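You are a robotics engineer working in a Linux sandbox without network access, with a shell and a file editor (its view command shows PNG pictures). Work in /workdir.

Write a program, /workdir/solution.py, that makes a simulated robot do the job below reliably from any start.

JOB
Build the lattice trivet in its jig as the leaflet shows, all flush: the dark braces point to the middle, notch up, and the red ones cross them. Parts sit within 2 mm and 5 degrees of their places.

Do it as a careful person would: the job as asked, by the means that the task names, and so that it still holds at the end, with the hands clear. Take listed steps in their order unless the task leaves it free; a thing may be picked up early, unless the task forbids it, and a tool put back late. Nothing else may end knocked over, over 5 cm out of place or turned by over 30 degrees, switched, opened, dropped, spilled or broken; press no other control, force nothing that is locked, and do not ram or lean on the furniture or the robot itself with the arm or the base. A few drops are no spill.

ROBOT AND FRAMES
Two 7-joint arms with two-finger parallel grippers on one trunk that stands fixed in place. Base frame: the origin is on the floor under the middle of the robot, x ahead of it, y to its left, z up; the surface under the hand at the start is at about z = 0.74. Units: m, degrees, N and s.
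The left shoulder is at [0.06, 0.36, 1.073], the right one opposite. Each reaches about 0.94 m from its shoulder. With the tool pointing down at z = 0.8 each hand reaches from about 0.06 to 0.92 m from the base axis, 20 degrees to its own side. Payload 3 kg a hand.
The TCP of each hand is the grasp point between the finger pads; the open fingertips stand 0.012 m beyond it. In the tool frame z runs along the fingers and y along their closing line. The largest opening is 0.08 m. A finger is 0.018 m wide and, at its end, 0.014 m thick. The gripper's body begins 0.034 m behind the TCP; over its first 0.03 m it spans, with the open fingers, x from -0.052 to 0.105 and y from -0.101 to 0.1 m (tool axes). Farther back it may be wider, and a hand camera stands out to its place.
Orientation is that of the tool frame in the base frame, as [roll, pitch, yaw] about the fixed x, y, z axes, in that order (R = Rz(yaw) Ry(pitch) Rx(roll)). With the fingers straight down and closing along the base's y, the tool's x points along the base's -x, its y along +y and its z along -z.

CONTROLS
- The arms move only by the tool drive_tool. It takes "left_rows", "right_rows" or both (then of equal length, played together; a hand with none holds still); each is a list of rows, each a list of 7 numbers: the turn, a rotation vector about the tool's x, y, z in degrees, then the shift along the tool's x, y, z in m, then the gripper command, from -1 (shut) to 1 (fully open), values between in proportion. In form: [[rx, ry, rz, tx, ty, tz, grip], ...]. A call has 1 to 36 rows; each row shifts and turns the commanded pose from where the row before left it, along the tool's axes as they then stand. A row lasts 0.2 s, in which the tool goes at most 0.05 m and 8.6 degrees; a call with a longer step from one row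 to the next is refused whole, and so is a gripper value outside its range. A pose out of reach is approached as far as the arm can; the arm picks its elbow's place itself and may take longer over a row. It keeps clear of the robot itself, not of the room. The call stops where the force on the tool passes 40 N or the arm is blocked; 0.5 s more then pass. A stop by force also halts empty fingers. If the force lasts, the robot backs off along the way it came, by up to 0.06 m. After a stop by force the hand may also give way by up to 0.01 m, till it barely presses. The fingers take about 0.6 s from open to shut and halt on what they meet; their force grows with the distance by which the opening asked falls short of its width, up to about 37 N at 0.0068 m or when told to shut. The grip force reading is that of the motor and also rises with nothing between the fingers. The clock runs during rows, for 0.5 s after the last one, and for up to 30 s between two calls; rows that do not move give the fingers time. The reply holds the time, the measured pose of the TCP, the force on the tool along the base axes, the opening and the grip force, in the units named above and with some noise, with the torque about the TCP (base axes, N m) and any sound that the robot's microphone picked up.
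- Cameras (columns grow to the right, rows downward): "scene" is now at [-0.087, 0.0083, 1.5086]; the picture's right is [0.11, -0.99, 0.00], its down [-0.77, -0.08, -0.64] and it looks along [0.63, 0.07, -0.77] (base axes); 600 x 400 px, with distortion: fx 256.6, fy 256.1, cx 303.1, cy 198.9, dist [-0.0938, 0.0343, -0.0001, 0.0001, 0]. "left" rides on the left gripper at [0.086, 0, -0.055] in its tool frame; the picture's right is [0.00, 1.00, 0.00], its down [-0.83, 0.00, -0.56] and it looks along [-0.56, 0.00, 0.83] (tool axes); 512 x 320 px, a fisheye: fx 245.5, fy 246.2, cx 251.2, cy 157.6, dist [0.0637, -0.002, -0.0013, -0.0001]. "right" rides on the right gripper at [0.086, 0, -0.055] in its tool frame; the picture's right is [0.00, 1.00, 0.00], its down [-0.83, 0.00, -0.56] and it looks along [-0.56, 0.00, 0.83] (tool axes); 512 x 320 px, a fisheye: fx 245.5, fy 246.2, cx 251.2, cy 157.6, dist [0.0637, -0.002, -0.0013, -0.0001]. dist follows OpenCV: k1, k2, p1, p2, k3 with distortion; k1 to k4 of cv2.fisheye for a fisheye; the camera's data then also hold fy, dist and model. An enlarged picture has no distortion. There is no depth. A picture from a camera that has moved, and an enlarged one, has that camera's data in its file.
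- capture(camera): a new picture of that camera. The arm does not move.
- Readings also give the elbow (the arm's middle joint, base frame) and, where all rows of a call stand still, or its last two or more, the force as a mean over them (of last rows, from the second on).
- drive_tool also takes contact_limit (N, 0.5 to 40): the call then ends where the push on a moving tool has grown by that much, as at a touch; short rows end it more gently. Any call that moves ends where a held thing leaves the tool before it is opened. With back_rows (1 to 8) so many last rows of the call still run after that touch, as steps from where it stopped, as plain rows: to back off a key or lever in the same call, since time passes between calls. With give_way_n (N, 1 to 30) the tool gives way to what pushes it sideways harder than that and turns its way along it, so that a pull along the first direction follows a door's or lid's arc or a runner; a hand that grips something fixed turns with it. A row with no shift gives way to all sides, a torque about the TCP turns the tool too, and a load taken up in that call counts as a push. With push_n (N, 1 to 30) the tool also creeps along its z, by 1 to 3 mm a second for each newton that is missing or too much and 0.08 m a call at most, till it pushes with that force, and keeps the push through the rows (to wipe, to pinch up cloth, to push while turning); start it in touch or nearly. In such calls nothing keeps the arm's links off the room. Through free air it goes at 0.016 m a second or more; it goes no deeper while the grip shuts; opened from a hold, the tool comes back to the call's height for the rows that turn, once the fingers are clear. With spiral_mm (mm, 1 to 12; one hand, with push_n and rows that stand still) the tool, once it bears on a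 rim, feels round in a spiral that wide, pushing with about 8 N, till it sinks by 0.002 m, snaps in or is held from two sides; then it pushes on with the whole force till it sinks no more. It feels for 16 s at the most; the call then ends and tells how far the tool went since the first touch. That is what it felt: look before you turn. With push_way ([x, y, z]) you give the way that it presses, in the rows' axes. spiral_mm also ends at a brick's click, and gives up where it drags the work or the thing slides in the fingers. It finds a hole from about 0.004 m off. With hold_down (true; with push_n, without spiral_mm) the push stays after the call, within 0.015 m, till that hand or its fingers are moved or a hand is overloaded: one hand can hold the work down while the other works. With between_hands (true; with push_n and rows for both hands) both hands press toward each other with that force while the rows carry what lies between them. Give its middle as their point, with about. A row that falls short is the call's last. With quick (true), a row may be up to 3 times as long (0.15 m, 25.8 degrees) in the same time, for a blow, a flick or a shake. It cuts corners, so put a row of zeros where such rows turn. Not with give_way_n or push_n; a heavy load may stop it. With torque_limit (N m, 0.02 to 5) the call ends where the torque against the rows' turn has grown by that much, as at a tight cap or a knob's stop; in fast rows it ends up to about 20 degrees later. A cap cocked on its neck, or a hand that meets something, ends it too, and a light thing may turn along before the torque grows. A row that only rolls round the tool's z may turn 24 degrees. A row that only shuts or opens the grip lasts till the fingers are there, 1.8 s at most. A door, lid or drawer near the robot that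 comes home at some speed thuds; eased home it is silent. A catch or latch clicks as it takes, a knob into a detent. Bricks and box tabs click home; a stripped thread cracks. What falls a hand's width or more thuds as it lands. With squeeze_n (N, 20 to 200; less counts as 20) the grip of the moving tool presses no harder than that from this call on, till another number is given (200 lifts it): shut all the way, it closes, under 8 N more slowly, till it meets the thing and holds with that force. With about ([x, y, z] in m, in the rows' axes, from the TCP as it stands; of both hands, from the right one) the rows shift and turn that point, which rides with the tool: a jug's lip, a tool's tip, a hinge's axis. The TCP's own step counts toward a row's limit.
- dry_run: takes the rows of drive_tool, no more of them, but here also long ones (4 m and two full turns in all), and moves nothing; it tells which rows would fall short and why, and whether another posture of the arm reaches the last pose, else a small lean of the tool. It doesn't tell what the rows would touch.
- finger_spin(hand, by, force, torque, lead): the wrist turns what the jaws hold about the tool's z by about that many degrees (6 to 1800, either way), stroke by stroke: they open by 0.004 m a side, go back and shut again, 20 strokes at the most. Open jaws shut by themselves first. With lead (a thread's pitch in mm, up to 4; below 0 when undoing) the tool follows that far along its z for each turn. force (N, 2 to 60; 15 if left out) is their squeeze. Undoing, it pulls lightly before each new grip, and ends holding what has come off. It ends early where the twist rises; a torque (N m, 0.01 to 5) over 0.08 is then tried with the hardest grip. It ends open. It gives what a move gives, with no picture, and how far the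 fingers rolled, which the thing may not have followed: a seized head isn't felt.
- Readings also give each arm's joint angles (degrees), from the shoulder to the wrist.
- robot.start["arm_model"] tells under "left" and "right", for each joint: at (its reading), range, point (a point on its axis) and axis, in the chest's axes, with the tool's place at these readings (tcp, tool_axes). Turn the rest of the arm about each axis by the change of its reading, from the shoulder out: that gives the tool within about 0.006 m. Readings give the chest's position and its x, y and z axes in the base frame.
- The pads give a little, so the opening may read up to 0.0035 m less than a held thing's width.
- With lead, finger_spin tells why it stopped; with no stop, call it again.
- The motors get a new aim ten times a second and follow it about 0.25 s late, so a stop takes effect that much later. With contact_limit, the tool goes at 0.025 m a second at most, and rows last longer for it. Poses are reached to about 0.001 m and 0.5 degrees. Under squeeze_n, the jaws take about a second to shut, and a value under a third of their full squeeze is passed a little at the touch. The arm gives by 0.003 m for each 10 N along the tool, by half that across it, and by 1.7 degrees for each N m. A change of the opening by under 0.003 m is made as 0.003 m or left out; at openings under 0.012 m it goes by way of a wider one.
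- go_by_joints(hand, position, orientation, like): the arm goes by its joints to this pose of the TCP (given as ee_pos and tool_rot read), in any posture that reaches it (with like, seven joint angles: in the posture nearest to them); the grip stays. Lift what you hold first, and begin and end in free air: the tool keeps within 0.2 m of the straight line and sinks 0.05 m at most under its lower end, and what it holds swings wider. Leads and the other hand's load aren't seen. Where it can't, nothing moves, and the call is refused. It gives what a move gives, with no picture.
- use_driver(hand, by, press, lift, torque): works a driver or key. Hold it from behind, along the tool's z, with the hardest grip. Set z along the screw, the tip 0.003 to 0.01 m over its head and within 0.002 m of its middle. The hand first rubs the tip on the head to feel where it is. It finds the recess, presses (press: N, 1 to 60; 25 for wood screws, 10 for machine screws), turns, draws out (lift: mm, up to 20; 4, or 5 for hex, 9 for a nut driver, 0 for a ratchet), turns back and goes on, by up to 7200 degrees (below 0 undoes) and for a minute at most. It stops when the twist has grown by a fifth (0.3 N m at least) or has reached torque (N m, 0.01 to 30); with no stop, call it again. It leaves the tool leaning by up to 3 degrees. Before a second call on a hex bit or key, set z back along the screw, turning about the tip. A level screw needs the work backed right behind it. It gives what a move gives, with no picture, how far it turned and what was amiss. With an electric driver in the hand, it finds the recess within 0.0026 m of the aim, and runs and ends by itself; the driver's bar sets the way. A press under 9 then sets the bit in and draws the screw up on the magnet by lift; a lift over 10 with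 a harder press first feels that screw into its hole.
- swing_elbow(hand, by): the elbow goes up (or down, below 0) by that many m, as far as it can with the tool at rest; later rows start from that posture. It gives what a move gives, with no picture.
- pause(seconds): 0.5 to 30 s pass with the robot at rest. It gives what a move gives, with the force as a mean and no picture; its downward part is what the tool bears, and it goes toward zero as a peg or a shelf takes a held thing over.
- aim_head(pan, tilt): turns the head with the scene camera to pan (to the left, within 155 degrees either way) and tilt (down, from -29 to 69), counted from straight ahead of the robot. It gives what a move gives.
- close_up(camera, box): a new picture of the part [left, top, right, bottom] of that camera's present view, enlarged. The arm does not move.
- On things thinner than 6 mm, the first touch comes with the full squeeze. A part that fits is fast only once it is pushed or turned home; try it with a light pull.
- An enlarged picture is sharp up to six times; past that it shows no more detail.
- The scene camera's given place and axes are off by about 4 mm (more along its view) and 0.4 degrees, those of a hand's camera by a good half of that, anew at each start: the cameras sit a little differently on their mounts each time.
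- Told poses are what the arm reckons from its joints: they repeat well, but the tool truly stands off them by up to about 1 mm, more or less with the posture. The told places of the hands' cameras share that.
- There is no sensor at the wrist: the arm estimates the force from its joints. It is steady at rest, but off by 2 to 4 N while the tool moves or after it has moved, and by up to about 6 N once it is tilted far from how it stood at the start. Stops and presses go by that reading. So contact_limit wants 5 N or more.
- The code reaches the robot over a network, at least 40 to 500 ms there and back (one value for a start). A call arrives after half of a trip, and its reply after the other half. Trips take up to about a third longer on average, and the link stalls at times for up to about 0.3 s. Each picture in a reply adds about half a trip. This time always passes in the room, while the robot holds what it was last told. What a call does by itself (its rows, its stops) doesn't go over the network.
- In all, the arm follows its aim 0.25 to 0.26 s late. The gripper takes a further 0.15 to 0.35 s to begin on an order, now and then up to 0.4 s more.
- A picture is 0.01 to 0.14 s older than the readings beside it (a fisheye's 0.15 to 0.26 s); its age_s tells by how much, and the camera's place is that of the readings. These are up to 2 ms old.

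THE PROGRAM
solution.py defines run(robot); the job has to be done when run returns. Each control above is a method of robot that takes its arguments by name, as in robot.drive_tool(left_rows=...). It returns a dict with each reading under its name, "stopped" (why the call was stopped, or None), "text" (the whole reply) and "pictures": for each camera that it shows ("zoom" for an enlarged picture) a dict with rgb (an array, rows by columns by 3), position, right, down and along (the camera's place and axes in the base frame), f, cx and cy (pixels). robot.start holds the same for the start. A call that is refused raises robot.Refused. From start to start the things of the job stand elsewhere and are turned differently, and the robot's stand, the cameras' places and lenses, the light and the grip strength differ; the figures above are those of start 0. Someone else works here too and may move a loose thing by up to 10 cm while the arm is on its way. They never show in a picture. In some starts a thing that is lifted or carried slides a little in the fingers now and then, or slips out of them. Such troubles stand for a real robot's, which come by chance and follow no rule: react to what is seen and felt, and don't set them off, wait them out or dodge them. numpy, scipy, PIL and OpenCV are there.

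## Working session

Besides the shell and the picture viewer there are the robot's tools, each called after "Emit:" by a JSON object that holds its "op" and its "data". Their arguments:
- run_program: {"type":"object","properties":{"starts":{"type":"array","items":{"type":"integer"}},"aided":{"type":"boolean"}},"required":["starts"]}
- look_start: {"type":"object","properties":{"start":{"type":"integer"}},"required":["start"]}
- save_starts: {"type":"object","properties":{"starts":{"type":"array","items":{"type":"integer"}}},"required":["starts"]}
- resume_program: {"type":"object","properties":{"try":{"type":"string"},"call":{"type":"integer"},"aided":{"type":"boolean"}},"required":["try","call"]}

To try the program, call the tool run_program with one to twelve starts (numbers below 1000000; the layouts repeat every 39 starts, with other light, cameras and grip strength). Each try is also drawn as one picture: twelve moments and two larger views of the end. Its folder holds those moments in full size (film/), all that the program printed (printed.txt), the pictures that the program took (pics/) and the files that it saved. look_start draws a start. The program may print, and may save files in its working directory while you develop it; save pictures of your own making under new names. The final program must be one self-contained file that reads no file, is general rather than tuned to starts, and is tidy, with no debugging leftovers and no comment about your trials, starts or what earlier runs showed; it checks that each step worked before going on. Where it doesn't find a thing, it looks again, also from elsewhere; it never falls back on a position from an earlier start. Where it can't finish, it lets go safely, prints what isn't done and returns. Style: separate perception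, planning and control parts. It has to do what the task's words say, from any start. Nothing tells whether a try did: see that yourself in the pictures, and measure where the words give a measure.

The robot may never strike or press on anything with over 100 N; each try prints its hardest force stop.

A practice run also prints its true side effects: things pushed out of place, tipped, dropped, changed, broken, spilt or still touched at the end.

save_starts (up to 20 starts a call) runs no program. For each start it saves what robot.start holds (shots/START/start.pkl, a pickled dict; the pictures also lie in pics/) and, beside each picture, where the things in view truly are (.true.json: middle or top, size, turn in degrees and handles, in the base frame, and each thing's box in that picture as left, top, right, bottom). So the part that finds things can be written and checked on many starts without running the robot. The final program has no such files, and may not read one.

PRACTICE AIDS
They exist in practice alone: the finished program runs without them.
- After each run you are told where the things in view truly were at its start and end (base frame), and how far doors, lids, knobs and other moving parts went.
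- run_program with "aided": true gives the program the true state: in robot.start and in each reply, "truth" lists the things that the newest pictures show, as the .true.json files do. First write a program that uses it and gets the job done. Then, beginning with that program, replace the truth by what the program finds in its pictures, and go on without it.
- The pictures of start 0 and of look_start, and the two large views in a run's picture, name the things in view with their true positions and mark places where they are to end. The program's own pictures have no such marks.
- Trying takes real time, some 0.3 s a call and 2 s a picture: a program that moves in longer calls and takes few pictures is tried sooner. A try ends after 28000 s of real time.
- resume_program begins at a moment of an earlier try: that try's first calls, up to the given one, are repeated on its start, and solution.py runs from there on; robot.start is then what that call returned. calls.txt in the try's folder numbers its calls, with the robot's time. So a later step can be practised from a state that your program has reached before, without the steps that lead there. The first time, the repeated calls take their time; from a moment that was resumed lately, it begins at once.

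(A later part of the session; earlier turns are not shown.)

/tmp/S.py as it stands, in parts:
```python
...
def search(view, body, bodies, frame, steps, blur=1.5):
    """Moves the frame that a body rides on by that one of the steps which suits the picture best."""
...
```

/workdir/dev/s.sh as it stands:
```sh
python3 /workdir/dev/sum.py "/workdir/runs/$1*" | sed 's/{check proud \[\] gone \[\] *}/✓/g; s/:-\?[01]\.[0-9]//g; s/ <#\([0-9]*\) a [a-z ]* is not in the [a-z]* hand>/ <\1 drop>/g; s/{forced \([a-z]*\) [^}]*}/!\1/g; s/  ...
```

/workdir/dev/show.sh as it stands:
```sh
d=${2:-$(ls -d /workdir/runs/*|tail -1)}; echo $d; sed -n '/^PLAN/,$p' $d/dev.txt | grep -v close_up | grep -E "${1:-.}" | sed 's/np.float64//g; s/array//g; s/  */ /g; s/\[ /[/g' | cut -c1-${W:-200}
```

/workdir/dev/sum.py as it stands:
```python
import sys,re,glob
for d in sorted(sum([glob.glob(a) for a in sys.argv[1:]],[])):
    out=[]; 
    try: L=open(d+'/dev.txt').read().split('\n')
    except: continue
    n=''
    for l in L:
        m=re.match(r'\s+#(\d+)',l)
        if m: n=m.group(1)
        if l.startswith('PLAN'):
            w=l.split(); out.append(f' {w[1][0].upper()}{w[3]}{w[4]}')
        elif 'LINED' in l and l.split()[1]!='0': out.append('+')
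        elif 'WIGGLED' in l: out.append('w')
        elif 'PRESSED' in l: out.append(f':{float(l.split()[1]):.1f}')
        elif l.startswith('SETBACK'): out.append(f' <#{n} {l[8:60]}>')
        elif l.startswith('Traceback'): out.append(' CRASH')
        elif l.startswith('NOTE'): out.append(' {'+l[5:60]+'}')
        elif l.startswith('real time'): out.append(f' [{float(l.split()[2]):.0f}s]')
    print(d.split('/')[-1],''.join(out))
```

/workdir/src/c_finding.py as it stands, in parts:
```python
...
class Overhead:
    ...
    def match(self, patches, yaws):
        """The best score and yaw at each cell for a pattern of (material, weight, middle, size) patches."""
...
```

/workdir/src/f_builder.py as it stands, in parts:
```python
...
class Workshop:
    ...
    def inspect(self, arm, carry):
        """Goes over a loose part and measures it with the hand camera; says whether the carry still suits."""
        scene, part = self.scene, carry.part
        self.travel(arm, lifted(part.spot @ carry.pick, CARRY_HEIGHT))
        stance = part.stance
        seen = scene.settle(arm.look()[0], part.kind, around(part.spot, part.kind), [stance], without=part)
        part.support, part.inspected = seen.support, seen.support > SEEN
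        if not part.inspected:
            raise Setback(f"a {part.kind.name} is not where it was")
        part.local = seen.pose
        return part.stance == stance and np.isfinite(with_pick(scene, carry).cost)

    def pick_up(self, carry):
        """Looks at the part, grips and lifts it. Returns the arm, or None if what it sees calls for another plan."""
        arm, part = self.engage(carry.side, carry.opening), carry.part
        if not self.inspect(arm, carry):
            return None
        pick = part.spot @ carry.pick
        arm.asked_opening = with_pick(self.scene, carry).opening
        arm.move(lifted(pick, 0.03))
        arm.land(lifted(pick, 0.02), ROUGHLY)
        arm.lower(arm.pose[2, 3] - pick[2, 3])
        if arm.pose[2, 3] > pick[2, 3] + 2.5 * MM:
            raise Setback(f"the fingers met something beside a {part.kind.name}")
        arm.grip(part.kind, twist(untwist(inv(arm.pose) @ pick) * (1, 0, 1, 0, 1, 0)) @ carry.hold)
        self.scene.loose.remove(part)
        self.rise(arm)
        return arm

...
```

Emit:
{"op": "run_program", "data": {"starts": [40,41,42,44,46,53,78,79,80,81,82,83], "aided": true}}

```text
start 40: the program ran to its end; ended at 2597 s after 1088 calls; force stops 0; side effects: none; picture: runs/023_start40/film.png
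truly, at the start (base frame, m): lattice bar middle [0.443, -0.095, 0.748], turned 93.0 degrees; lattice bar middle [0.664, 0.193, 0.749], turned -1.0 degrees; dark brace middle [0.756, -0.185, 0.748], turned -106.0 degrees; red brace middle [0.585, 0.419, 0.748], turned -10.0 degrees; lattice bar middle [0.501, -0.27, 0.748], turned -90.0 degrees; lattice bar middle [0.654, 0.253, 0.749], turned 0.0 degrees; dark brace middle [0.761, -0.283, 0.748], turned 62.0 degrees; red brace middle [0.523, 0.287, 0.748], turned -16.0 degrees; lattice bar middle [0.672, -0.241, 0.748], turned -115.0 degrees; lattice bar middle [0.801, 0.293, 0.749], turned -1.0 degrees; dark brace middle [0.796, -0.167, 0.748], turned -93.0 degrees; red brace middle [0.79, 0.442, 0.748], turned -19.0 degrees; lattice bar middle [0.574, -0.254, 0.748], turned 93.0 degrees; lattice bar middle [0.692, 0.334, 0.749], turned -8.0 degrees; dark brace middle [0.935, -0.282, 0.748], turned 116.0 degrees; red brace middle [0.776, 0.389, 0.748], turned -7.0 degrees
truly, at the end (base frame, m): lattice bar middle [0.768, 0.035, 0.76], turned 90.0 degrees; lattice bar middle [0.675, -0.058, 0.761], turned 0.0 degrees; dark brace middle [0.737, -0.027, 0.76], turned 135.0 degrees; red brace middle [0.737, -0.027, 0.76], turned 45.0 degrees; lattice bar middle [0.644, 0.035, 0.76], turned -90.0 degrees; lattice bar middle [0.675, 0.128, 0.761], turned 0.0 degrees; dark brace middle [0.737, 0.097, 0.76], turned 45.0 degrees; red brace middle [0.737, 0.097, 0.76], turned 135.0 degrees; lattice bar middle [0.582, 0.035, 0.76], turned 90.0 degrees; lattice bar middle [0.675, 0.066, 0.761], turned 0.0 degrees; dark brace middle [0.613, 0.096, 0.76], turned 135.0 degrees; red brace middle [0.613, -0.027, 0.76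], turned -45.0 degrees; lattice bar middle [0.706, 0.035, 0.76], turned 90.0 degrees; lattice bar middle [0.675, 0.004, 0.761], turned 0.0 degrees; dark brace middle [0.613, -0.028, 0.76], turned -135.0 degrees; red brace middle [0.613, 0.096, 0.76], turned 45.0 degrees
solution.py:2021: RuntimeWarning: invalid value encountered in arccos
  return f"err {(apply(inv(p.pose), t['centre']) * 1e3).round().astype(int).tolist()} yaw {(t['yaw'] - heading(p.pose) + 90) % 180 - 90:.0f} tilt {t['tilt']}/{np.degrees(np.arccos(p.pose[2, 2])):.0f}"

start 41: the program ran to its end; ended at 3114 s after 1154 calls; force stops 4, the hardest at 40 N; side effects: none; picture: runs/023_start41/film.png
truly, at the start (base frame, m): 
truly, at the end (base frame, m): 
Not done: lower bar 4, upper bar 1, upper bar 2, upper bar 3, upper bar 4, dark brace 1, dark brace 2, dark brace 3, dark brace 4, red brace 1, red brace 2, red brace 3, red brace 4
Stopped because lower bar 4 is not flush

start 42: the program ran to its end; ended at 3167 s after 1202 calls; force stops 3, the hardest at 40 N; side effects: none; picture: runs/023_start42/film.png
truly, at the start (base frame, m): lattice bar middle [0.481, -0.367, 0.748], turned 60.0 degrees; lattice bar middle [0.577, 0.152, 0.749], turned -4.0 degrees; dark brace middle [0.687, -0.257, 0.748], turned -89.0 degrees; red brace middle [0.531, 0.403, 0.748], turned -10.0 degrees; lattice bar middle [0.439, -0.03, 0.748], turned 75.0 degrees; lattice bar middle [0.618, 0.193, 0.749], turned 4.0 degrees; dark brace middle [0.707, -0.366, 0.748], turned -91.0 degrees; red brace middle [0.599, 0.327, 0.748], turned -9.0 degrees; lattice bar middle [0.641, -0.299, 0.748], turned -95.0 degrees; lattice bar middle [0.625, 0.244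, 0.749], turned -4.0 degrees; dark brace middle [0.727, -0.255, 0.748], turned -78.0 degrees; red brace middle [0.657, 0.382, 0.748], turned 2.0 degrees; lattice bar middle [0.857, -0.426, 0.748], turned -124.0 degrees; lattice bar middle [0.628, 0.281, 0.749], turned -2.0 degrees; dark brace middle [0.742, -0.38, 0.748], turned -76.0 degrees; red brace middle [0.797, 0.3, 0.748], turned -7.0 degrees
truly, at the end (base frame, m): lattice bar middle [0.718, -0.015, 0.76], turned 90.0 degrees; lattice bar middle [0.625, -0.046, 0.761], turned 0.0 degrees; dark brace middle [0.687, 0.047, 0.76], turned -135.0 degrees; red brace middle [0.687, 0.047, 0.76], turned -45.0 degrees; lattice bar middle [0.656, -0.015, 0.76], turned 90.0 degrees; lattice bar middle [0.626, -0.108, 0.761], turned -180.0 degrees; dark brace middle [0.564, 0.047, 0.76], turned -45.0 degrees; red brace middle [0.687, -0.077, 0.76], turned 45.0 degrees; lattice bar middle [0.594, -0.015, 0.76], turned -90.0 degrees; lattice bar middle [0.625, 0.016, 0.761], turned 0.0 degrees; dark brace middle [0.564, -0.077, 0.76], turned -135.0 degrees; red brace middle [0.564, 0.047, 0.76], turned 45.0 degrees; lattice bar middle [0.626, 0.078, 0.761], turned 0.0 degrees; lattice bar middle [0.532, -0.015, 0.76], turned 90.0 degrees; dark brace middle [0.687, -0.077, 0.76], turned -45.0 degrees; red brace middle [0.563, -0.077, 0.76], turned -45.0 degrees

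start 44: the program ran to its end; ended at 2271 s after 982 calls; force stops 0; side effects: none; picture: runs/023_start44/film.png
truly, at the start (base frame, m): lattice bar middle [0.614, -0.106, 0.748], turned -3.0 degrees; lattice bar middle [0.693, 0.217, 0.749], turned 5.0 degrees; dark brace middle [0.792, -0.161, 0.748], turned -119.0 degrees; red brace middle [0.679, 0.453, 0.748], turned 10.0 degrees; lattice bar middle [0.661, -0.243, 0.748], turned -103.0 degrees; lattice bar middle [0.735, 0.25, 0.749], turned 0.0 degrees; dark brace middle [0.786, -0.394, 0.748], turned -77.0 degrees; red brace middle [0.621, 0.386, 0.748], turned -14.0 degrees; lattice bar middle [0.719, -0.253, 0.748], turned -93.0 degrees; lattice bar middle [0.731, 0.286, 0.749], turned 1.0 degrees; dark brace middle [0.861, -0.201, 0.748], turned -102.0 degrees; red brace middle [0.821, 0.409, 0.748], turned 8.0 degrees; lattice bar middle [0.45, -0.203, 0.748], turned 87.0 degrees; lattice bar middle [0.729, 0.346, 0.749], turned 0.0 degrees; dark brace middle [0.851, -0.277, 0.748], turned 156.0 degrees; red brace middle [0.724, 0.39, 0.748], turned -18.0 degrees
truly, at the end (base frame, m): lattice bar middle [0.756, 0.035, 0.76], turned 90.0 degrees; lattice bar middle [0.725, 0.004, 0.761], turned 0.0 degrees; dark brace middle [0.787, 0.097, 0.76], turned -135.0 degrees; red brace middle [0.664, 0.097, 0.76], turned 45.0 degrees; lattice bar middle [0.694, 0.035, 0.76], turned -90.0 degrees; lattice bar middle [0.725, 0.128, 0.761], turned 0.0 degrees; dark brace middle [0.663, -0.027, 0.76], turned 45.0 degrees; red brace middle [0.787, 0.097, 0.76], turned -45.0 degrees; lattice bar middle [0.632, 0.035, 0.76], turned -90.0 degrees; lattice bar middle [0.725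, -0.058, 0.761], turned 180.0 degrees; dark brace middle [0.663, 0.097, 0.76], turned 135.0 degrees; red brace middle [0.663, -0.027, 0.76], turned 135.0 degrees; lattice bar middle [0.818, 0.035, 0.76], turned 90.0 degrees; lattice bar middle [0.725, 0.066, 0.761], turned 180.0 degrees; dark brace middle [0.787, -0.027, 0.76], turned 135.0 degrees; red brace middle [0.787, -0.027, 0.76], turned 45.0 degrees

start 46: the program ran to its end; ended at 2467 s after 1057 calls; force stops 0; side effects: none; picture: runs/023_start46/film.png
truly, at the start (base frame, m): lattice bar middle [0.714, -0.345, 0.748], turned -84.0 degrees; lattice bar middle [0.673, 0.223, 0.749], turned -1.0 degrees; dark brace middle [0.783, -0.232, 0.748], turned -94.0 degrees; red brace middle [0.638, 0.435, 0.748], turned -22.0 degrees; lattice bar middle [0.631, -0.213, 0.748], turned 110.0 degrees; lattice bar middle [0.735, 0.25, 0.749], turned 0.0 degrees; dark brace middle [0.778, -0.425, 0.748], turned 35.0 degrees; red brace middle [0.57, 0.28, 0.748], turned 0.0 degrees; lattice bar middle [0.526, -0.187, 0.748], turned -85.0 degrees; lattice bar middle [0.775, 0.29, 0.749], turned 8.0 degrees; dark brace middle [0.832, -0.189, 0.748], turned -115.0 degrees; red brace middle [0.859, 0.434, 0.748], turned 37.0 degrees; lattice bar middle [0.755, -0.245, 0.748], turned -90.0 degrees; lattice bar middle [0.72, 0.335, 0.749], turned 2.0 degrees; dark brace middle [0.916, -0.274, 0.748], turned -61.0 degrees; red brace middle [0.683, 0.374, 0.748], turned -6.0 degrees
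truly, at the end (base frame, m): lattice bar middle [0.756, 0.035, 0.76], turned -90.0 degrees; lattice bar middle [0.725, 0.128, 0.761], turned 0.0 degrees; dark brace middle [0.787, 0.097, 0.76], turned -135.0 degrees; red brace middle [0.663, 0.097, 0.76], turned 45.0 degrees; lattice bar middle [0.632, 0.035, 0.76], turned 90.0 degrees; lattice bar middle [0.725, -0.058, 0.761], turned 180.0 degrees; dark brace middle [0.787, -0.027, 0.76], turned -45.0 degrees; red brace middle [0.787, 0.097, 0.76], turned 135.0 degrees; lattice bar middle [0.818, 0.035, 0.76], turned -90.0 degrees; lattice bar middle [0.725, 0.066, 0.761], turned 0.0 degrees; dark brace middle [0.663, 0.097, 0.76], turned 135.0 degrees; red brace middle [0.663, -0.027, 0.76], turned 135.0 degrees; lattice bar middle [0.694, 0.035, 0.76], turned -90.0 degrees; lattice bar middle [0.725, 0.004, 0.761], turned 180.0 degrees; dark brace middle [0.663, -0.027, 0.76], turned -135.0 degrees; red brace middle [0.787, -0.027, 0.76], turned -134.0 degrees

start 53: the program ran to its end; ended at 4067 s after 1221 calls; force stops 0; side effects: none; picture: runs/023_start53/film.png
truly, at the start (base frame, m): 
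truly, at the end (base frame, m): 
Not done: upper bar 2, upper bar 3, upper bar 4, dark brace 1, dark brace 2, dark brace 3, dark brace 4, red brace 1, red brace 2, red brace 3, red brace 4
Stopped because a bar is not in the left hand

start 78: the program ran to its end; ended at 1998 s after 1000 calls; force stops 0; side effects: none; picture: runs/023_start78/film.png
truly, at the start (base frame, m): 
truly, at the end (base frame, m): lattice bar middle [0.718, 0.135, 0.76], turned 90.0 degrees; lattice bar middle [0.625, 0.229, 0.761], turned 0.0 degrees; dark brace middle [0.688, 0.197, 0.76], turned 45.0 degrees; red brace middle [0.489, -0.067, 0.748], turned -30.0 degrees; lattice bar middle [0.656, 0.135, 0.76], turned 90.0 degrees; lattice bar middle [0.625, 0.166, 0.761], turned 0.0 degrees; dark brace middle [0.687, 0.074, 0.76], turned 135.0 degrees; red brace middle [0.688, 0.197, 0.76], turned -45.0 degrees; lattice bar middle [0.532, 0.135, 0.76], turned 90.0 degrees; lattice bar middle [0.625, 0.105, 0.761], turned 0.0 degrees; dark brace middle [0.563, 0.074, 0.76], turned -135.0 degrees; red brace middle [0.687, 0.074, 0.76], turned 45.0 degrees; lattice bar middle [0.594, 0.135, 0.76], turned -90.0 degrees; lattice bar middle [0.625, 0.042, 0.761], turned 0.0 degrees; dark brace middle [0.563, 0.197, 0.76], turned 135.0 degrees; red brace middle [0.563, 0.197, 0.76], turned 45.0 degrees
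Not done: red brace 4
Stopped because the right hand fell short

start 79: the program ran to its end; ended at 2916 s after 945 calls; force stops 0; side effects: none; picture: runs/023_start79/film.png
truly, at the start (base frame, m): lattice bar middle [0.443, -0.095, 0.748], turned 93.0 degrees; lattice bar middle [0.664, 0.193, 0.749], turned -1.0 degrees; dark brace middle [0.756, -0.185, 0.748], turned -106.0 degrees; red brace middle [0.585, 0.419, 0.748], turned -10.0 degrees; lattice bar middle [0.501, -0.27, 0.748], turned -90.0 degrees; lattice bar middle [0.654, 0.253, 0.749], turned 0.0 degrees; dark brace middle [0.761, -0.283, 0.748], turned 62.0 degrees; red brace middle [0.523, 0.287, 0.748], turned -16.0 degrees; lattice bar middle [0.672, -0.241, 0.748], turned -115.0 degrees; lattice bar middle [0.801, 0.293, 0.749], turned -1.0 degrees; dark brace middle [0.796, -0.167, 0.748], turned -93.0 degrees; red brace middle [0.79, 0.442, 0.748], turned -19.0 degrees; lattice bar middle [0.574, -0.254, 0.748], turned 93.0 degrees; lattice bar middle [0.692, 0.334, 0.749], turned -8.0 degrees; dark brace middle [0.935, -0.282, 0.748], turned 116.0 degrees; red brace middle [0.776, 0.389, 0.748], turned -7.0 degrees
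truly, at the end (base frame, m): lattice bar middle [0.768, 0.035, 0.76], turned 90.0 degrees; lattice bar middle [0.675, -0.058, 0.761], turned 0.0 degrees; dark brace middle [0.756, -0.185, 0.748], turned -106.0 degrees; red brace middle [0.585, 0.419, 0.748], turned -10.0 degrees; lattice bar middle [0.821, -0.011, 0.744], turned -90.0 degrees; lattice bar middle [0.582, 0.035, 0.76], turned 90.0 degrees; dark brace middle [0.761, -0.283, 0.748], turned 62.0 degrees; red brace middle [0.523, 0.287, 0.748], turned -16.0 degrees; lattice bar middle [0.644, 0.035, 0.76], turned -90.0 degrees; lattice bar middle [0.676, 0.066, 0.761], turned 180.0 degrees; dark brace middle [0.796, -0.167, 0.748], turned -93.0 degrees; red brace middle [0.79, 0.442, 0.748], turned -19.0 degrees; lattice bar middle [0.706, 0.035, 0.76], turned 90.0 degrees; lattice bar middle [0.676, 0.004, 0.761], turned 0.0 degrees; dark brace middle [0.935, -0.282, 0.748], turned 116.0 degrees; red brace middle [0.776, 0.389, 0.748], turned -7.0 degrees
Not done: upper bar 4, dark brace 1, dark brace 2, dark brace 3, dark brace 4, red brace 1, red brace 2, red brace 3, red brace 4
Stopped because no part for upper bar 4 can be taken

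start 80: the program ran to its end; ended at 2300 s after 933 calls; force stops 0; side effects: none; picture: runs/023_start80/film.png
truly, at the start (base frame, m): 
truly, at the end (base frame, m): lattice bar middle [0.718, 0.035, 0.76], turned -90.0 degrees; lattice bar middle [0.625, -0.059, 0.761], turned 0.0 degrees; dark brace middle [0.687, -0.027, 0.76], turned -45.0 degrees; red brace middle [0.687, 0.097, 0.76], turned 135.0 degrees; lattice bar middle [0.656, 0.035, 0.76], turned -90.0 degrees; lattice bar middle [0.625, 0.066, 0.761], turned 0.0 degrees; dark brace middle [0.564, -0.028, 0.76], turned -135.0 degrees; red brace middle [0.687, -0.027, 0.76], turned 45.0 degrees; lattice bar middle [0.532, 0.035, 0.76], turned -90.0 degrees; lattice bar middle [0.625, 0.004, 0.761], turned 0.0 degrees; dark brace middle [0.563, 0.097, 0.76], turned 135.0 degrees; red brace middle [0.564, -0.028, 0.76], turned -45.0 degrees; lattice bar middle [0.594, 0.035, 0.76], turned -90.0 degrees; lattice bar middle [0.625, 0.128, 0.761], turned 0.0 degrees; dark brace middle [0.687, 0.097, 0.76], turned -135.0 degrees; red brace middle [0.563, 0.097, 0.76], turned 45.0 degrees

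start 81: the program ran to its end; ended at 3370 s after 1063 calls; force stops 0; side effects: none; picture: runs/023_start81/film.png
truly, at the start (base frame, m): lattice bar middle [0.481, -0.367, 0.748], turned 60.0 degrees; lattice bar middle [0.577, 0.152, 0.749], turned -4.0 degrees; dark brace middle [0.687, -0.257, 0.748], turned -89.0 degrees; red brace middle [0.531, 0.403, 0.748], turned -10.0 degrees; lattice bar middle [0.439, -0.03, 0.748], turned 75.0 degrees; lattice bar middle [0.618, 0.193, 0.749], turned 4.0 degrees; dark brace middle [0.707, -0.366, 0.748], turned -91.0 degrees; red brace middle [0.599, 0.327, 0.748], turned -9.0 degrees; lattice bar middle [0.641, -0.299, 0.748], turned -95.0 degrees; lattice bar middle [0.625, 0.244, 0.749], turned -4.0 degrees; dark brace middle [0.727, -0.255, 0.748], turned -78.0 degrees; red brace middle [0.657, 0.382, 0.748], turned 2.0 degrees; lattice bar middle [0.857, -0.426, 0.748], turned -124.0 degrees; lattice bar middle [0.628, 0.281, 0.749], turned -2.0 degrees; dark brace middle [0.742, -0.38, 0.748], turned -76.0 degrees; red brace middle [0.797, 0.3, 0.748], turned -7.0 degrees
truly, at the end (base frame, m): lattice bar middle [0.77, -0.013, 0.744], turned -89.0 degrees; lattice bar middle [0.625, -0.046, 0.761], turned 0.0 degrees; dark brace middle [0.687, -0.257, 0.748], turned -89.0 degrees; red brace middle [0.531, 0.403, 0.748], turned -10.0 degrees; lattice bar middle [0.718, -0.015, 0.76], turned 90.0 degrees; lattice bar middle [0.532, -0.016, 0.76], turned -90.0 degrees; dark brace middle [0.707, -0.366, 0.748], turned -91.0 degrees; red brace middle [0.599, 0.327, 0.748], turned -9.0 degrees; lattice bar middle [0.656, -0.015, 0.76], turned -90.0 degrees; lattice bar middle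 [0.626, 0.016, 0.761], turned -180.0 degrees; dark brace middle [0.727, -0.255, 0.748], turned -78.0 degrees; red brace middle [0.657, 0.382, 0.748], turned 2.0 degrees; lattice bar middle [0.594, -0.016, 0.76], turned -90.0 degrees; lattice bar middle [0.626, -0.108, 0.761], turned -180.0 degrees; dark brace middle [0.742, -0.38, 0.748], turned -76.0 degrees; red brace middle [0.797, 0.3, 0.748], turned -7.0 degrees
Not done: upper bar 4, dark brace 1, dark brace 2, dark brace 3, dark brace 4, red brace 1, red brace 2, red brace 3, red brace 4
Stopped because no part for upper bar 4 can be taken

start 82: the program ran to its end; ended at 1955 s after 911 calls; force stops 0; side effects: none; picture: runs/023_start82/film.png
truly, at the start (base frame, m): 
truly, at the end (base frame, m):

start 83: the program ran to its end; ended at 4998 s after 1532 calls; force stops 0; side effects: none; picture: runs/023_start83/film.png
truly, at the start (base frame, m): lattice bar middle [0.614, -0.106, 0.748], turned -3.0 degrees; lattice bar middle [0.693, 0.217, 0.749], turned 5.0 degrees; dark brace middle [0.792, -0.161, 0.748], turned -119.0 degrees; red brace middle [0.679, 0.453, 0.748], turned 10.0 degrees; lattice bar middle [0.661, -0.243, 0.748], turned -103.0 degrees; lattice bar middle [0.735, 0.25, 0.749], turned 0.0 degrees; dark brace middle [0.786, -0.394, 0.748], turned -77.0 degrees; red brace middle [0.621, 0.386, 0.748], turned -14.0 degrees; lattice bar middle [0.719, -0.253, 0.748], turned -93.0 degrees; lattice bar middle [0.731, 0.286, 0.749], turned 1.0 degrees; dark brace middle [0.861, -0.201, 0.748], turned -102.0 degrees; red brace middle [0.821, 0.409, 0.748], turned 8.0 degrees; lattice bar middle [0.45, -0.203, 0.748], turned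 87.0 degrees; lattice bar middle [0.729, 0.346, 0.749], turned 0.0 degrees; dark brace middle [0.851, -0.277, 0.748], turned 156.0 degrees; red brace middle [0.724, 0.39, 0.748], turned -18.0 degrees
truly, at the end (base frame, m): lattice bar middle [0.756, 0.035, 0.76], turned 90.0 degrees; lattice bar middle [0.725, 0.042, 0.769], turned 0.0 degrees; dark brace middle [0.792, -0.161, 0.748], turned -119.0 degrees; red brace middle [0.679, 0.453, 0.748], turned 10.0 degrees; lattice bar middle [0.694, 0.035, 0.76], turned -90.0 degrees; lattice bar middle [0.735, 0.25, 0.749], turned 0.0 degrees; dark brace middle [0.786, -0.394, 0.748], turned -77.0 degrees; red brace middle [0.621, 0.386, 0.748], turned -14.0 degrees; lattice bar middle [0.632, 0.035, 0.76], turned -90.0 degrees; lattice bar middle [0.731, 0.286, 0.749], turned 1.0 degrees; dark brace middle [0.861, -0.201, 0.748], turned -102.0 degrees; red brace middle [0.821, 0.409, 0.748], turned 8.0 degrees; lattice bar middle [0.818, 0.035, 0.76], turned 90.0 degrees; lattice bar middle [0.729, 0.346, 0.749], turned 0.0 degrees; dark brace middle [0.851, -0.277, 0.748], turned 156.0 degrees; red brace middle [0.724, 0.39, 0.748], turned -18.0 degrees
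solution.py:2021: RuntimeWarning: invalid value encountered in arccos
  return f"err {(apply(inv(p.pose), t['centre']) * 1e3).round().astype(int).tolist()} yaw {(t['yaw'] - heading(p.pose) + 90) % 180 - 90:.0f} tilt {t['tilt']}/{np.degrees(np.arccos(p.pose[2, 2])):.0f}"
Not done: upper bar 1, upper bar 2, upper bar 3, upper bar 4, dark brace 1, dark brace 2, dark brace 3, dark brace 4, red brace 1, red brace 2, red brace 3, red brace 4
Stopped because a bar is not in the left hand
```

```bash
cd /workdir; bash dev/s.sh 023 | sed -E 's/<#([0-9]+) no part for [a-z 0-9]* can be taken>/<\1 none>/g; s/(<[0-9]+ none> ✓ ){3,}/<none...> /g; s/is not where it was/gone/g; s/the fingers met something beside/met/g' | cut -c1-900
```

```text
023_start40 L1r !way <51 drop> ✓ L1lF ✓ L1r L2r !way <148 drop> ✓ L2rF ✓ L2rw L3l <232 drop> ✓w:4.8 <#256 lower bar 3 is not flush> ✓ L3lF ✓ L3l L4r !way <344 drop> ✓ L4lDw ✓ L4lDw ✓ L4rDw L4lH <449 drop> ✓ L4rF <#470 a bar gone> ✓ L4lH L4l U1l !way <558 drop> ✓ U1lDw ✓ U1l U2lwww U3l U3lDw U3lwww U4lDw U4rH U4r D1r D2r !way <832 drop> ✓ D2rF D2r D3rF D3r D4rF <934 drop> ✓ D4r R1l R2l R3l R4l ✓ [3727s]
023_start41 L1r L2r L3r L4rF <128 drop> ✓ L4rH L4r !low <189 drop> ✓w:5.2 <#214 lower bar 4 is not flush> ✓ L4lDw ✓ L4lDw ✓ L4rDw ✓ L4rDw ✓ L4rDw ✓ L4rDw ✓ L4rDw ✓ L4rDw ✓ L4rDw ✓ L4rDw ✓ L4rDw ✓ L4rDw ✓ L4rDw ✓ L4rDw ✓ L4rDw ✓ L4rDw ✓ L4rDw ✓ L4rDw ✓ L4rDw ✓ L4rDw ✓ L4rDw ✓ L4rDw ✓ L4rDw ✓ L4rDw ✓ L4rDw ✓ L4rDw ✓ L4lDw ✓ L4rDw ✓ L4lDw ✓ L4rDw ✓ L4lDw ✓ L4rDw ✓ L4rDw ✓ L4rDw ✓ L4lDw ✓ L4rDw ✓ L4lDw ✓ L4rDw ✓ L4rDw ✓ L4lDw ✓ L4lDw ✓ [4736s]
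023_start42 L1r L2r L3r !way <102 drop> ✓ L3rF ✓ L3r !low <155 drop> ✓w:5.0 <#174 lower bar 3 is not flush> ✓ L3rD ✓ L3rF ✓ L3r L4r !way <277 drop> ✓ L4lDw ✓ L4lDw ✓ L4lH L4lH L4r <422 drop> ✓w:5.0 <#441 lower bar 4 is not flush> ✓ L4rF ✓ L4lw U1l U2l U3l <602 drop> ✓ U3l U4rDw U4l !way <670 drop> ✓ U4rDw ✓ U4lDw ✓ U4lDw ✓ U4rDw ✓ U4rDw ✓ U4rH U4rww D1r D2r D3r !low <952 drop> ✓w:11.9 <#973 dark brace 3 is not flush> ✓ D3rF ✓ D3l D4rF D4r R1l R2l R3l R4l ✓ [4389s]
023_start44 L1lwww L2rw L3r L4r U1l U2l U3l U4l !way <295 drop> {check proud ['upper bar 2'] gone [] } U4lH U4l D1rF D1l+ D2r !way <459 drop> ✓ D2lF <#488 the left fingers did not close on a dark brace> ✓ D2rF D2rF {check proud ['upper bar 4'] gone [] } D2r+ D3rF D3r !low <619 drop> ✓ D3lF ✓ D3l D4lH D4r !way <730 drop> ✓ D4lH D4lH D4r R1l R2lF R2r+ R3l R4l ✓ [2750s]
023_start46 L1l !way <48 drop> ✓ L1rF ✓ L1l !low <110 drop> ✓w:4.8 <#143 lower bar 1 is not flush> ✓ L1lF <175 drop> ✓ L1l L2r !over <246 drop> ✓ L2lF ✓ L2rw L3r !way <345 drop> ✓ L3rF ✓ L3r !low <404 drop> ✓w:5.2 <#427 lower bar 3 is not flush> ✓ L3lF ✓ L3lw L4lH L4l U1l U2l U3l U4l D1rF D1l D2r D3r D4rF D4r R1l R2lF R2r R3l <954 drop> ✓ R3l+ R4l <1007 drop> ✓ R4l ✓ [3088s]
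023_start53 L1l+w L2r L3r !way <119 drop> ✓ L3rF ✓ L3l L4r U1lw U2l !way <277 drop> ✓ U2lF ✓ U2l !way <329 drop> ✓ U2rDw ✓ U2lDw ✓ U2lD ✓ U2lD ✓ U2lD ✓ U2lD ✓ U2lD ✓ U2lD ✓ U2lD ✓ U2lD ✓ U2lD ✓ U2lD ✓ U2lD ✓ U2lD ✓ U2lD ✓ U2lD ✓ U2lD ✓ U2lD ✓ U2lD ✓ U2lD ✓ U2lD ✓ U2lD ✓ U2lD ✓ U2lD ✓ U2lD ✓ U2lD ✓ U2lD ✓ U2lD ✓ U2lD ✓ U2lD ✓ U2lD ✓ U2lD ✓ U2lD ✓ U2lD ✓ U2lD ✓ U2lD ✓ U2lD ✓ U2lD ✓ U2lD ✓ U2lD ✓ U2lD ✓ U2lD ✓ U2lD ✓ [6604s]
023_start78 L1l !way <46 drop> ✓ L1lF ✓ L1l L2r L3r L4rw U1l U2l U3l U4l D1l D2r D3r D4r !way <471 drop> ✓ D4rF ✓ D4r R1l R2l !way <577 drop> ✓ R2lDw ✓ R2lD ✓ R2lDw ✓ R2l R3l !low <688 drop> ✓ R4lF R4lH <#750 the right hand fell short> <#756 the right hand fell short> <#761 the right hand fell short> <#779 the right hand fell short> <#784 the right hand fell short> <#789 the right hand fell short> <#794 the right hand fell short> <#799 the right hand fell short> <#804 the right hand fell short> <#809 the right hand fell short> <#814 the right hand fell short> <#819 the right hand fell short> <#824 the right hand fell short> <#829 the right hand fell short> <#834 the right hand fell short> <#839 the right hand fell short> <#844 the right hand fell short> <#849 the right hand fell short> <#854 the right hand fell short> <#859 the right hand fell short> <#864 the right hand fell short> <#86
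023_start79 L1r !way <50 drop> ✓ L1lF <#72 a bar gone> ✓ L1rDw ✓ L1rDw ✓ L1l <151 drop> ✓ L1l L2r !way <212 drop> ✓ L2lF ✓ L2l !over <265 drop> ✓ L3r !way <300 drop> ✓ L3rF ✓ L3r L4lH L4lH L4l U1l U2l <#527 the bar has slid in the fingers> ✓ U2r <#561 the bar has slid in the fingers> ✓ U2l !low <605 drop> ✓ U3l <635 drop> ✓ U3rD ✓ U3l <none...> U4rD ✓ <none...> <944 none> [5020s]
023_start80 L1r L2r !way <76 drop> ✓ L2rF ✓ L2r !way <122 drop> ✓ L2r L3r !low <180 drop> ✓w:4.5 <#199 lower bar 3 is not flush> ✓ L3rF <227 drop> ✓ L3rF ✓ L3l !low <288 drop> ✓ L3rD ✓w <#332 lower bar 3 is not flush> ✓ L3rF ✓ L3l !way <387 drop> ✓ L3rDw ✓ L3rF L3r L4rDw L4rDw L4lH L4r U1lw U2l U3l U4lw D1r D2r D3r D4r R1l R2l R3l R4l ✓ [3108s]
023_start81 L1r !way <48 drop> ✓ L1rF ✓ L1r !over <97 drop> ✓ L1rDw ✓ L1rDw ✓ L1lw L2rw L3rw L4rDw L4rDw L4lH L4lH <337 drop> ✓ L4l !way <367 drop> ✓ L4lH L4lH L4l !way <466 drop> ✓ L4rDw L4rF L4l <526 drop> ✓ L4rF ✓ L4r <578 drop> ✓ L4r !way <603 drop> ✓ L4rDw ✓ L4rF ✓ L4lH L4l U1l U2lwww U3l <none...> U4lD ✓ <none...> <1062 none> [6713s]
023_start82 L1l L2r L3rw L4r !low <145 drop> ✓w:5.8 <#163 lower bar 4 is not flush> ✓ L4lF ✓ L4l !way <212 drop> ✓ L4rDw L4lw U1l U2l U3l U4l D1r !way <427 drop> ✓ D1lF ✓ D1l D2r D3r D4r+ R1l R2l !way <627 drop> ✓ <#643 a fallen red brace can't be taken> ✓ R2lF ✓ R2l R3l R4lH R4l !low <792 drop> ✓w:10.8 <#813 red brace 4 is not flush> ✓ R4rF R4rF R4rF <#834 a red brace gone> ✓ R4rF ✓ R4r ✓ [2759s]
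023_start83 L1lF <#39 a bar gone> ✓ L1l+ww L2r !over <120 drop> ✓ww:4.7 <#159 lower bar 2 is not flush> ✓ L2lF ✓ L2l L3r <248 drop> ✓ L3r L4r <297 drop> ✓ L4r !over <322 drop> ✓ L4lF ✓ L4l !way <375 drop> ✓ L4rDw ✓ L4rDw L4rH L4r !way <483 drop> ✓ L4rDw L4l U1l !way <554 drop> ✓ U1rD ✓ U1rD ✓ U1rDw ✓ U1rDw ✓ U1rDw ✓ U1rDw ✓ U1rDw ✓ U1rDw ✓ U1rDw ✓ U1rDw ✓ U1rDw ✓ U1rDw ✓ U1rDw ✓ U1rDw ✓ U1rDw ✓ U1rDw ✓ U1rD ✓ U1rDw ✓ U1rDw ✓ U1rDw ✓ U1rD ✓ U1rDw ✓ U1rDw ✓ U1rDw ✓ U1rDw ✓ U1rDw ✓ U1rDw ✓ U1rDw ✓ U1rDw ✓ U1rDw ✓ U1rDw ✓ U1rDw ✓ U1rDw ✓ U1rDw ✓ U1rDw ✓ U1rDw ✓ U1rD ✓ U1rD ✓ U1rD ✓ U1lF U1rDw ✓ U1lF U1rDw ✓ U1rDw ✓ U1rDw ✓ U1rDw ✓ [6893s]
```

```bash
cd /workdir && python3 - <<'E'
import glob,re,numpy as np
for d in sorted(glob.glob('runs/023*')):
    L=open(d+'/dev.txt').read().split('\n'); n=''; last=None; mode=''; tot=0; out=[]
    for l in L:
        m=re.match(r'\s+#(\d+)',l)
        if m: n=m.group(1)
        if l.startswith('SURVEY'): mode=l.split()[1]
        if 'TRUTH' in l:
            m=re.search(r'err \[(.*?)\] yaw (\S+) tilt (\S+)',l)
            if not m: continue
            e=np.array(eval(m.group(1))); md='insp' if 'inspect' in l else mode
            tot+=1
            a,b=m.group(3).split('/')
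            if (np.abs(e).max()>(3 if md!='head' else 8) or (md!='head' and abs(float(a)-float(b))>20)):
                k=(md,tuple(e//4))
                if k!=last: out.append(f"  {n} {md} "+l.replace('TRUTH','').replace('inspect','').strip())
                last=k
    print(d,tot,len(out)); print('\n'.join(out[:5]))
E
```

```text
runs/023_start40 20 1
  470 insp b180![494,82,747][0,-4,-45] 0.01 err [-18, 67, 1] yaw 6 tilt 90/176
runs/023_start41 0 0

runs/023_start42 37 4
  191 head b180![627,-136,767][-18,2,-1] 0.81 err [27, -118, -31] yaw -89 tilt 0/162
  456 head b180![618,-149,747][-34,1,-1] 1.0 err [-26, -104, -85] yaw -89 tilt 0/146
  681 head b180![597,41,778][0,0,-23] 0.91 err [35, 12, 17] yaw 23 tilt 180/180
  684 head b180![597,42,778][0,0,-23] 0.97 err [36, 13, 17] yaw 23 tilt 180/180
runs/023_start44 10 1
  471 head d180![834,-5,773][44,28,3] 0.84 err [-24, 14, 10] yaw 7 tilt 86/130
runs/023_start46 19 0

runs/023_start53 0 0

runs/023_start78 11 4
  597 head r0![735,124,772][-45,20,64] 0.74 err [-35, 30, 19] yaw -21 tilt 180/48
  609 head r90![751,126,754][-3,19,67] 0.8 err [-47, 10, -49] yaw -24 tilt 180/87
  616 head r270![735,123,768][0,19,67] 0.97 err [-35, 2, 36] yaw -24 tilt 180/90
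  627 head r270![746,126,758][-10,21,65] 0.87 err [-45, -11, 43] yaw -22 tilt 180/100
runs/023_start79 20 5
  65 head b180![678,-88,778][-1,-7,1] 0.62 err [73, -87, 20] yaw 89 tilt 2/173
  72 insp b180![718,-98,775][-6,-7,1] 0.31 err [34, -99, 3] yaw 89 tilt 2/170
  224 head b180![662,157,767][0,0,0] 0.58 err [2, -36, 18] yaw -1 tilt 180/180
  649 head d90![674,-62,765][43,-9,7] 0.77 err [62, 72, 115] yaw 67 tilt 0/133
  783 head d180![686,-71,774][39,-9,-6] 0.71 err [75, 107, -36] yaw 80 tilt 0/140
runs/023_start80 0 0

runs/023_start81 16 1
  881 head d270![697,80,766][-42,-7,-5] 0.86 err [58, 242, -227] yaw -73 tilt 0/132
runs/023_start82 18 14
  439 head d180![759,-17,769][0,-2,91] 0.67 err [-181, 23, 16] yaw 16 tilt 0/178
  443 head d0![749,15,778][0,0,54] 0.97 err [-147, -155, -30] yaw 53 tilt 0/0
  446 insp d0![748,15,777][0,0,54] 0.9 err [-147, -156, -29] yaw 53 tilt 0/0
  639 head r270![765,53,776][0,28,10] 0.86 err [-17, 13, 49] yaw -55 tilt 179/90
  643 head r90![747,43,769][-37,-18,25] 0.94 err [14, 32, -44] yaw -70 tilt 179/55
runs/023_start83 107 29
  37 head b180![724,159,758][0,2,0] 0.75 err [-31, -58, 10] yaw 5 tilt 180/178
  39 insp b180![712,154,758][-45,2,-1] 0.23 err [-21, -51, -37] yaw 6 tilt 180/135
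  132 head b180![724,159,758][2,1,0] 0.74 err [-31, -57, 12] yaw 5 tilt 180/178
  567 head b180![724,159,758][-1,2,0] 0.75 err [11, -91, 7] yaw -0 tilt 180/178
  569 head b180![727,38,778][0,0,0] 0.99 err [-2, 0, 9] yaw 0 tilt 180/180
```

```bash
cd /workdir && W=210 bash dev/show.sh . runs/023_start78 | sed -n '/PLAN red brace 4 lH/,$p' | head -30; for r in 79 81; do W=170 bash dev/show.sh 'PLAN|NOTE forced|SETBACK' runs/023_start$r | grep -v "no part" | grep -E "D |forced" | tail -9; done
```

```text
PLAN red brace 4 lH 1.63 r270[589,332]-30 pick [180, 20, 150] put [510. 0.] [-133, 14, -166] 33
 #720 t=1643.0 l n=20 [566.6 345.4 805.7] [179.8, 20.2, 150.0] F [1.6, 1.3, -1.9] w 0.0329 
 SETTLE [-0.89 -0.98 -0.1 0. 0. 0.34] 270 0.98
 #722 t=1644.8 l n=2 [564.3 345.2 786.7] [179.8, 20.2, 150.0] F [2.9, 2.5, -1.6] w 0.0329 
 #723 t=1646.1 l n=3 [565.8 343.9 776.7] [179.8, 20.2, 150.0] F [3.0, 1.9, -0.9] w 0.0329 
 #724 t=1648.3 l n=7 [565.3 344.6 756.7] [179.8, 20.2, 150.0] F [2.7, 0.5, -0.8] w 0.0329 
 #725 t=1649.6 l n=1 [565.3 344.7 756.7] [179.8, 20.2, 150.0] F [2.7, 0.4, -0.7] w 0.0157 
 #726 t=1651.0 l n=3 [565.5 344.5 808.5] [179.8, 20.2, 150.1] F [2.3, 0.9, -0.9] w 0.0157 
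 #727 t=1655.8 l n=20 [482.2 9.8 888.6] [-133.3, 14.3, -165.8] F [3.8, 1.1, -1.6] w 0.0157 
 #728 t=1656.8 l n=1 [484.3 8.7 889.5] [-133.4, 14.3, -165.9] F [3.5, 0.9, -1.4] w 0.0157 
 SIGHT h [-3.49 -0.2 2.86 -0.2 -0.46 -0.13] arm [-0.17 -0.03 -0.57 -0.11] part-goal [4.82 1.08 -0.56 0.29 0.11 -0.53] sup 0.94 0.87 lat [0.34 0.22 -0.07]
 #730 t=1659.0 l n=2 [480. 10.3 890.6] [-133.0, 13.7, -166.3] F [3.4, 1.1, -1.0] w 0.0157 
 #731 t=1667.0 r n=36 [636. -373.6 950.4] [-149.2, 9.5, -72.8] F [0.3, 1.5, -0.6] w 0.021 
 #732 t=1672.8 r n=25 [562.4 -74. 961.1] [-133.1, 14.3, 14.8] F [-1.5, 2.3, -1.5] w 0.021 
 #733 t=1673.7 r n=1 [570.1 -76.1 956.6] [-133.1, 14.4, 14.8] F [-0.5, 1.0, -1.3] w 0.021 
 #734 t=1675.2 r n=4 [543.7 -26.4 907.1] [-133.0, 14.4, 14.8] F [-0.4, 2.2, -2.2] w 0.021 
 #735 t=1676.6 r n=3 [545.2 -26.3 906.4] [-133.2, 13.9, 14.2] F [-0.3, 2.1, -2.1] w 0.021 
 #736 t=1679.2 r n=9 [536.2 -9.4 890.4] [-133.2, 13.9, 14.2] F [0.9, 0.9, -0.5] w 0.021 
 #737 t=1680.1 l n=1 [479.9 10. 890.6] [-133.0, 13.7, -166.3] F [3.4, 1.0, -1.7] w 0.0157 
 #738 t=1681.5 r n=1 [536.2 -9.5 890.6] [-133.3, 13.5, 14.0] F [0.6, 2.3, -1.3] w 0.0066 
 RELEASE
 #739 t=1682.8 l n=1 [480. 10. 890.5] [-133.0, 13.8, -166.2] F [3.6, 1.0, -1.8] w 0.0308 
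 #740 t=1684.6 l n=5 [446. 76.9 956.6] [-133.2, 14.0, -166.3] F [3.4, 1.3, -2.5] w 0.0308 
 #741 t=1685.8 l n=2 [446.2 76.9 957. ] [-133.2, 13.9, -166.3] F [3.5, 1.3, -2.6] w 0.0308 
 #742 t=1693.3 l n=34 [353.2 859.6 931.1] [179.9, 0.0, -120.2] F [2.6, 1.1, 0.0] w 0.0308 
 #743 t=1694.3 l n=1 [350.5 860.5 930.1] [179.9, 0.0, -120.2] F [2.2, 0.8, -0.2] w 0.0308 
 #744 go_by_joints 
 UNWOUND left [-58.4, 15.6, -1.5, 120.3, 0.6, 44.3, -0.3] [0.35 0.86 0.93]
 #745 t=1698.1 r n=2 [536. -9.3 890.4] [-133.3, 13.4, 14.2] F [-0.5, 1.7, -1.9] w 0.0063 
 #746 t=1706.8 r n=36 [521.1 -43.5 831.7] [-169.6, 18.6, -157.2] F [0.4, 2.2, -0.8] w 0.0063 
NOTE forced way bar [751.63 0.28 799.19]
PLAN lower bar 1 rD 1.73 b0![751,0,765][0,-2,-90] step [75. 0.06 0. ] [178, -23, 31]
PLAN lower bar 1 rD 1.45 b270![771,0,760][0,-2,-89] step [53.26 -13.72 0. ] [178, -23, 31]
NOTE forced way bar [701.07 11.52 800.06]
NOTE forced over bar [705.75 33.93 801.37]
NOTE forced way bar [667.76 -63.04 799.85]
NOTE forced low bar [676.04 65.67 780.37]
PLAN upper bar 3 rD 0.41 d90![674,-62,765][43,-9,7] step [9.59 -74.38 0. ] [-160, -53, 59]
PLAN upper bar 4 rD 0.0 d180![686,-71,774][39,-9,-6] step [10.36 -64.17 0. ] [-141, -9, -6]
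PLAN lower bar 1 rD 0.36 b270![738,-16,763][0,0,-88] step [34.98 1.11 0. ] [180, 12, -178]
PLAN lower bar 4 rD 0.36 b90[763,-14]-89 step [8.58 5.14 0. ] [-180, 12, -179]
PLAN lower bar 4 rD 0.36 b90[765,-13]-89 step [5. 0.06 0. ] [-180, 12, -179]
NOTE forced way bar [503.09 -13.49 799.54]
NOTE forced way bar [493.63 8.09 798.99]
PLAN lower bar 4 rD 0.09 b0[495,9]-90 step [-5.22 19.31 0. ] [180, 0, 0]
NOTE forced way bar [515.14 -14.52 799.85]
PLAN lower bar 4 rD 0.0 b0![515,-15,767][0,0,-90] step [-90. -0.64 0. ] [-180, 0, -90]
PLAN upper bar 4 lD 4.62 d270![697,80,766][-42,-7,-5] step [64.72 -6.03 0. ] [150, -62, -46]
```

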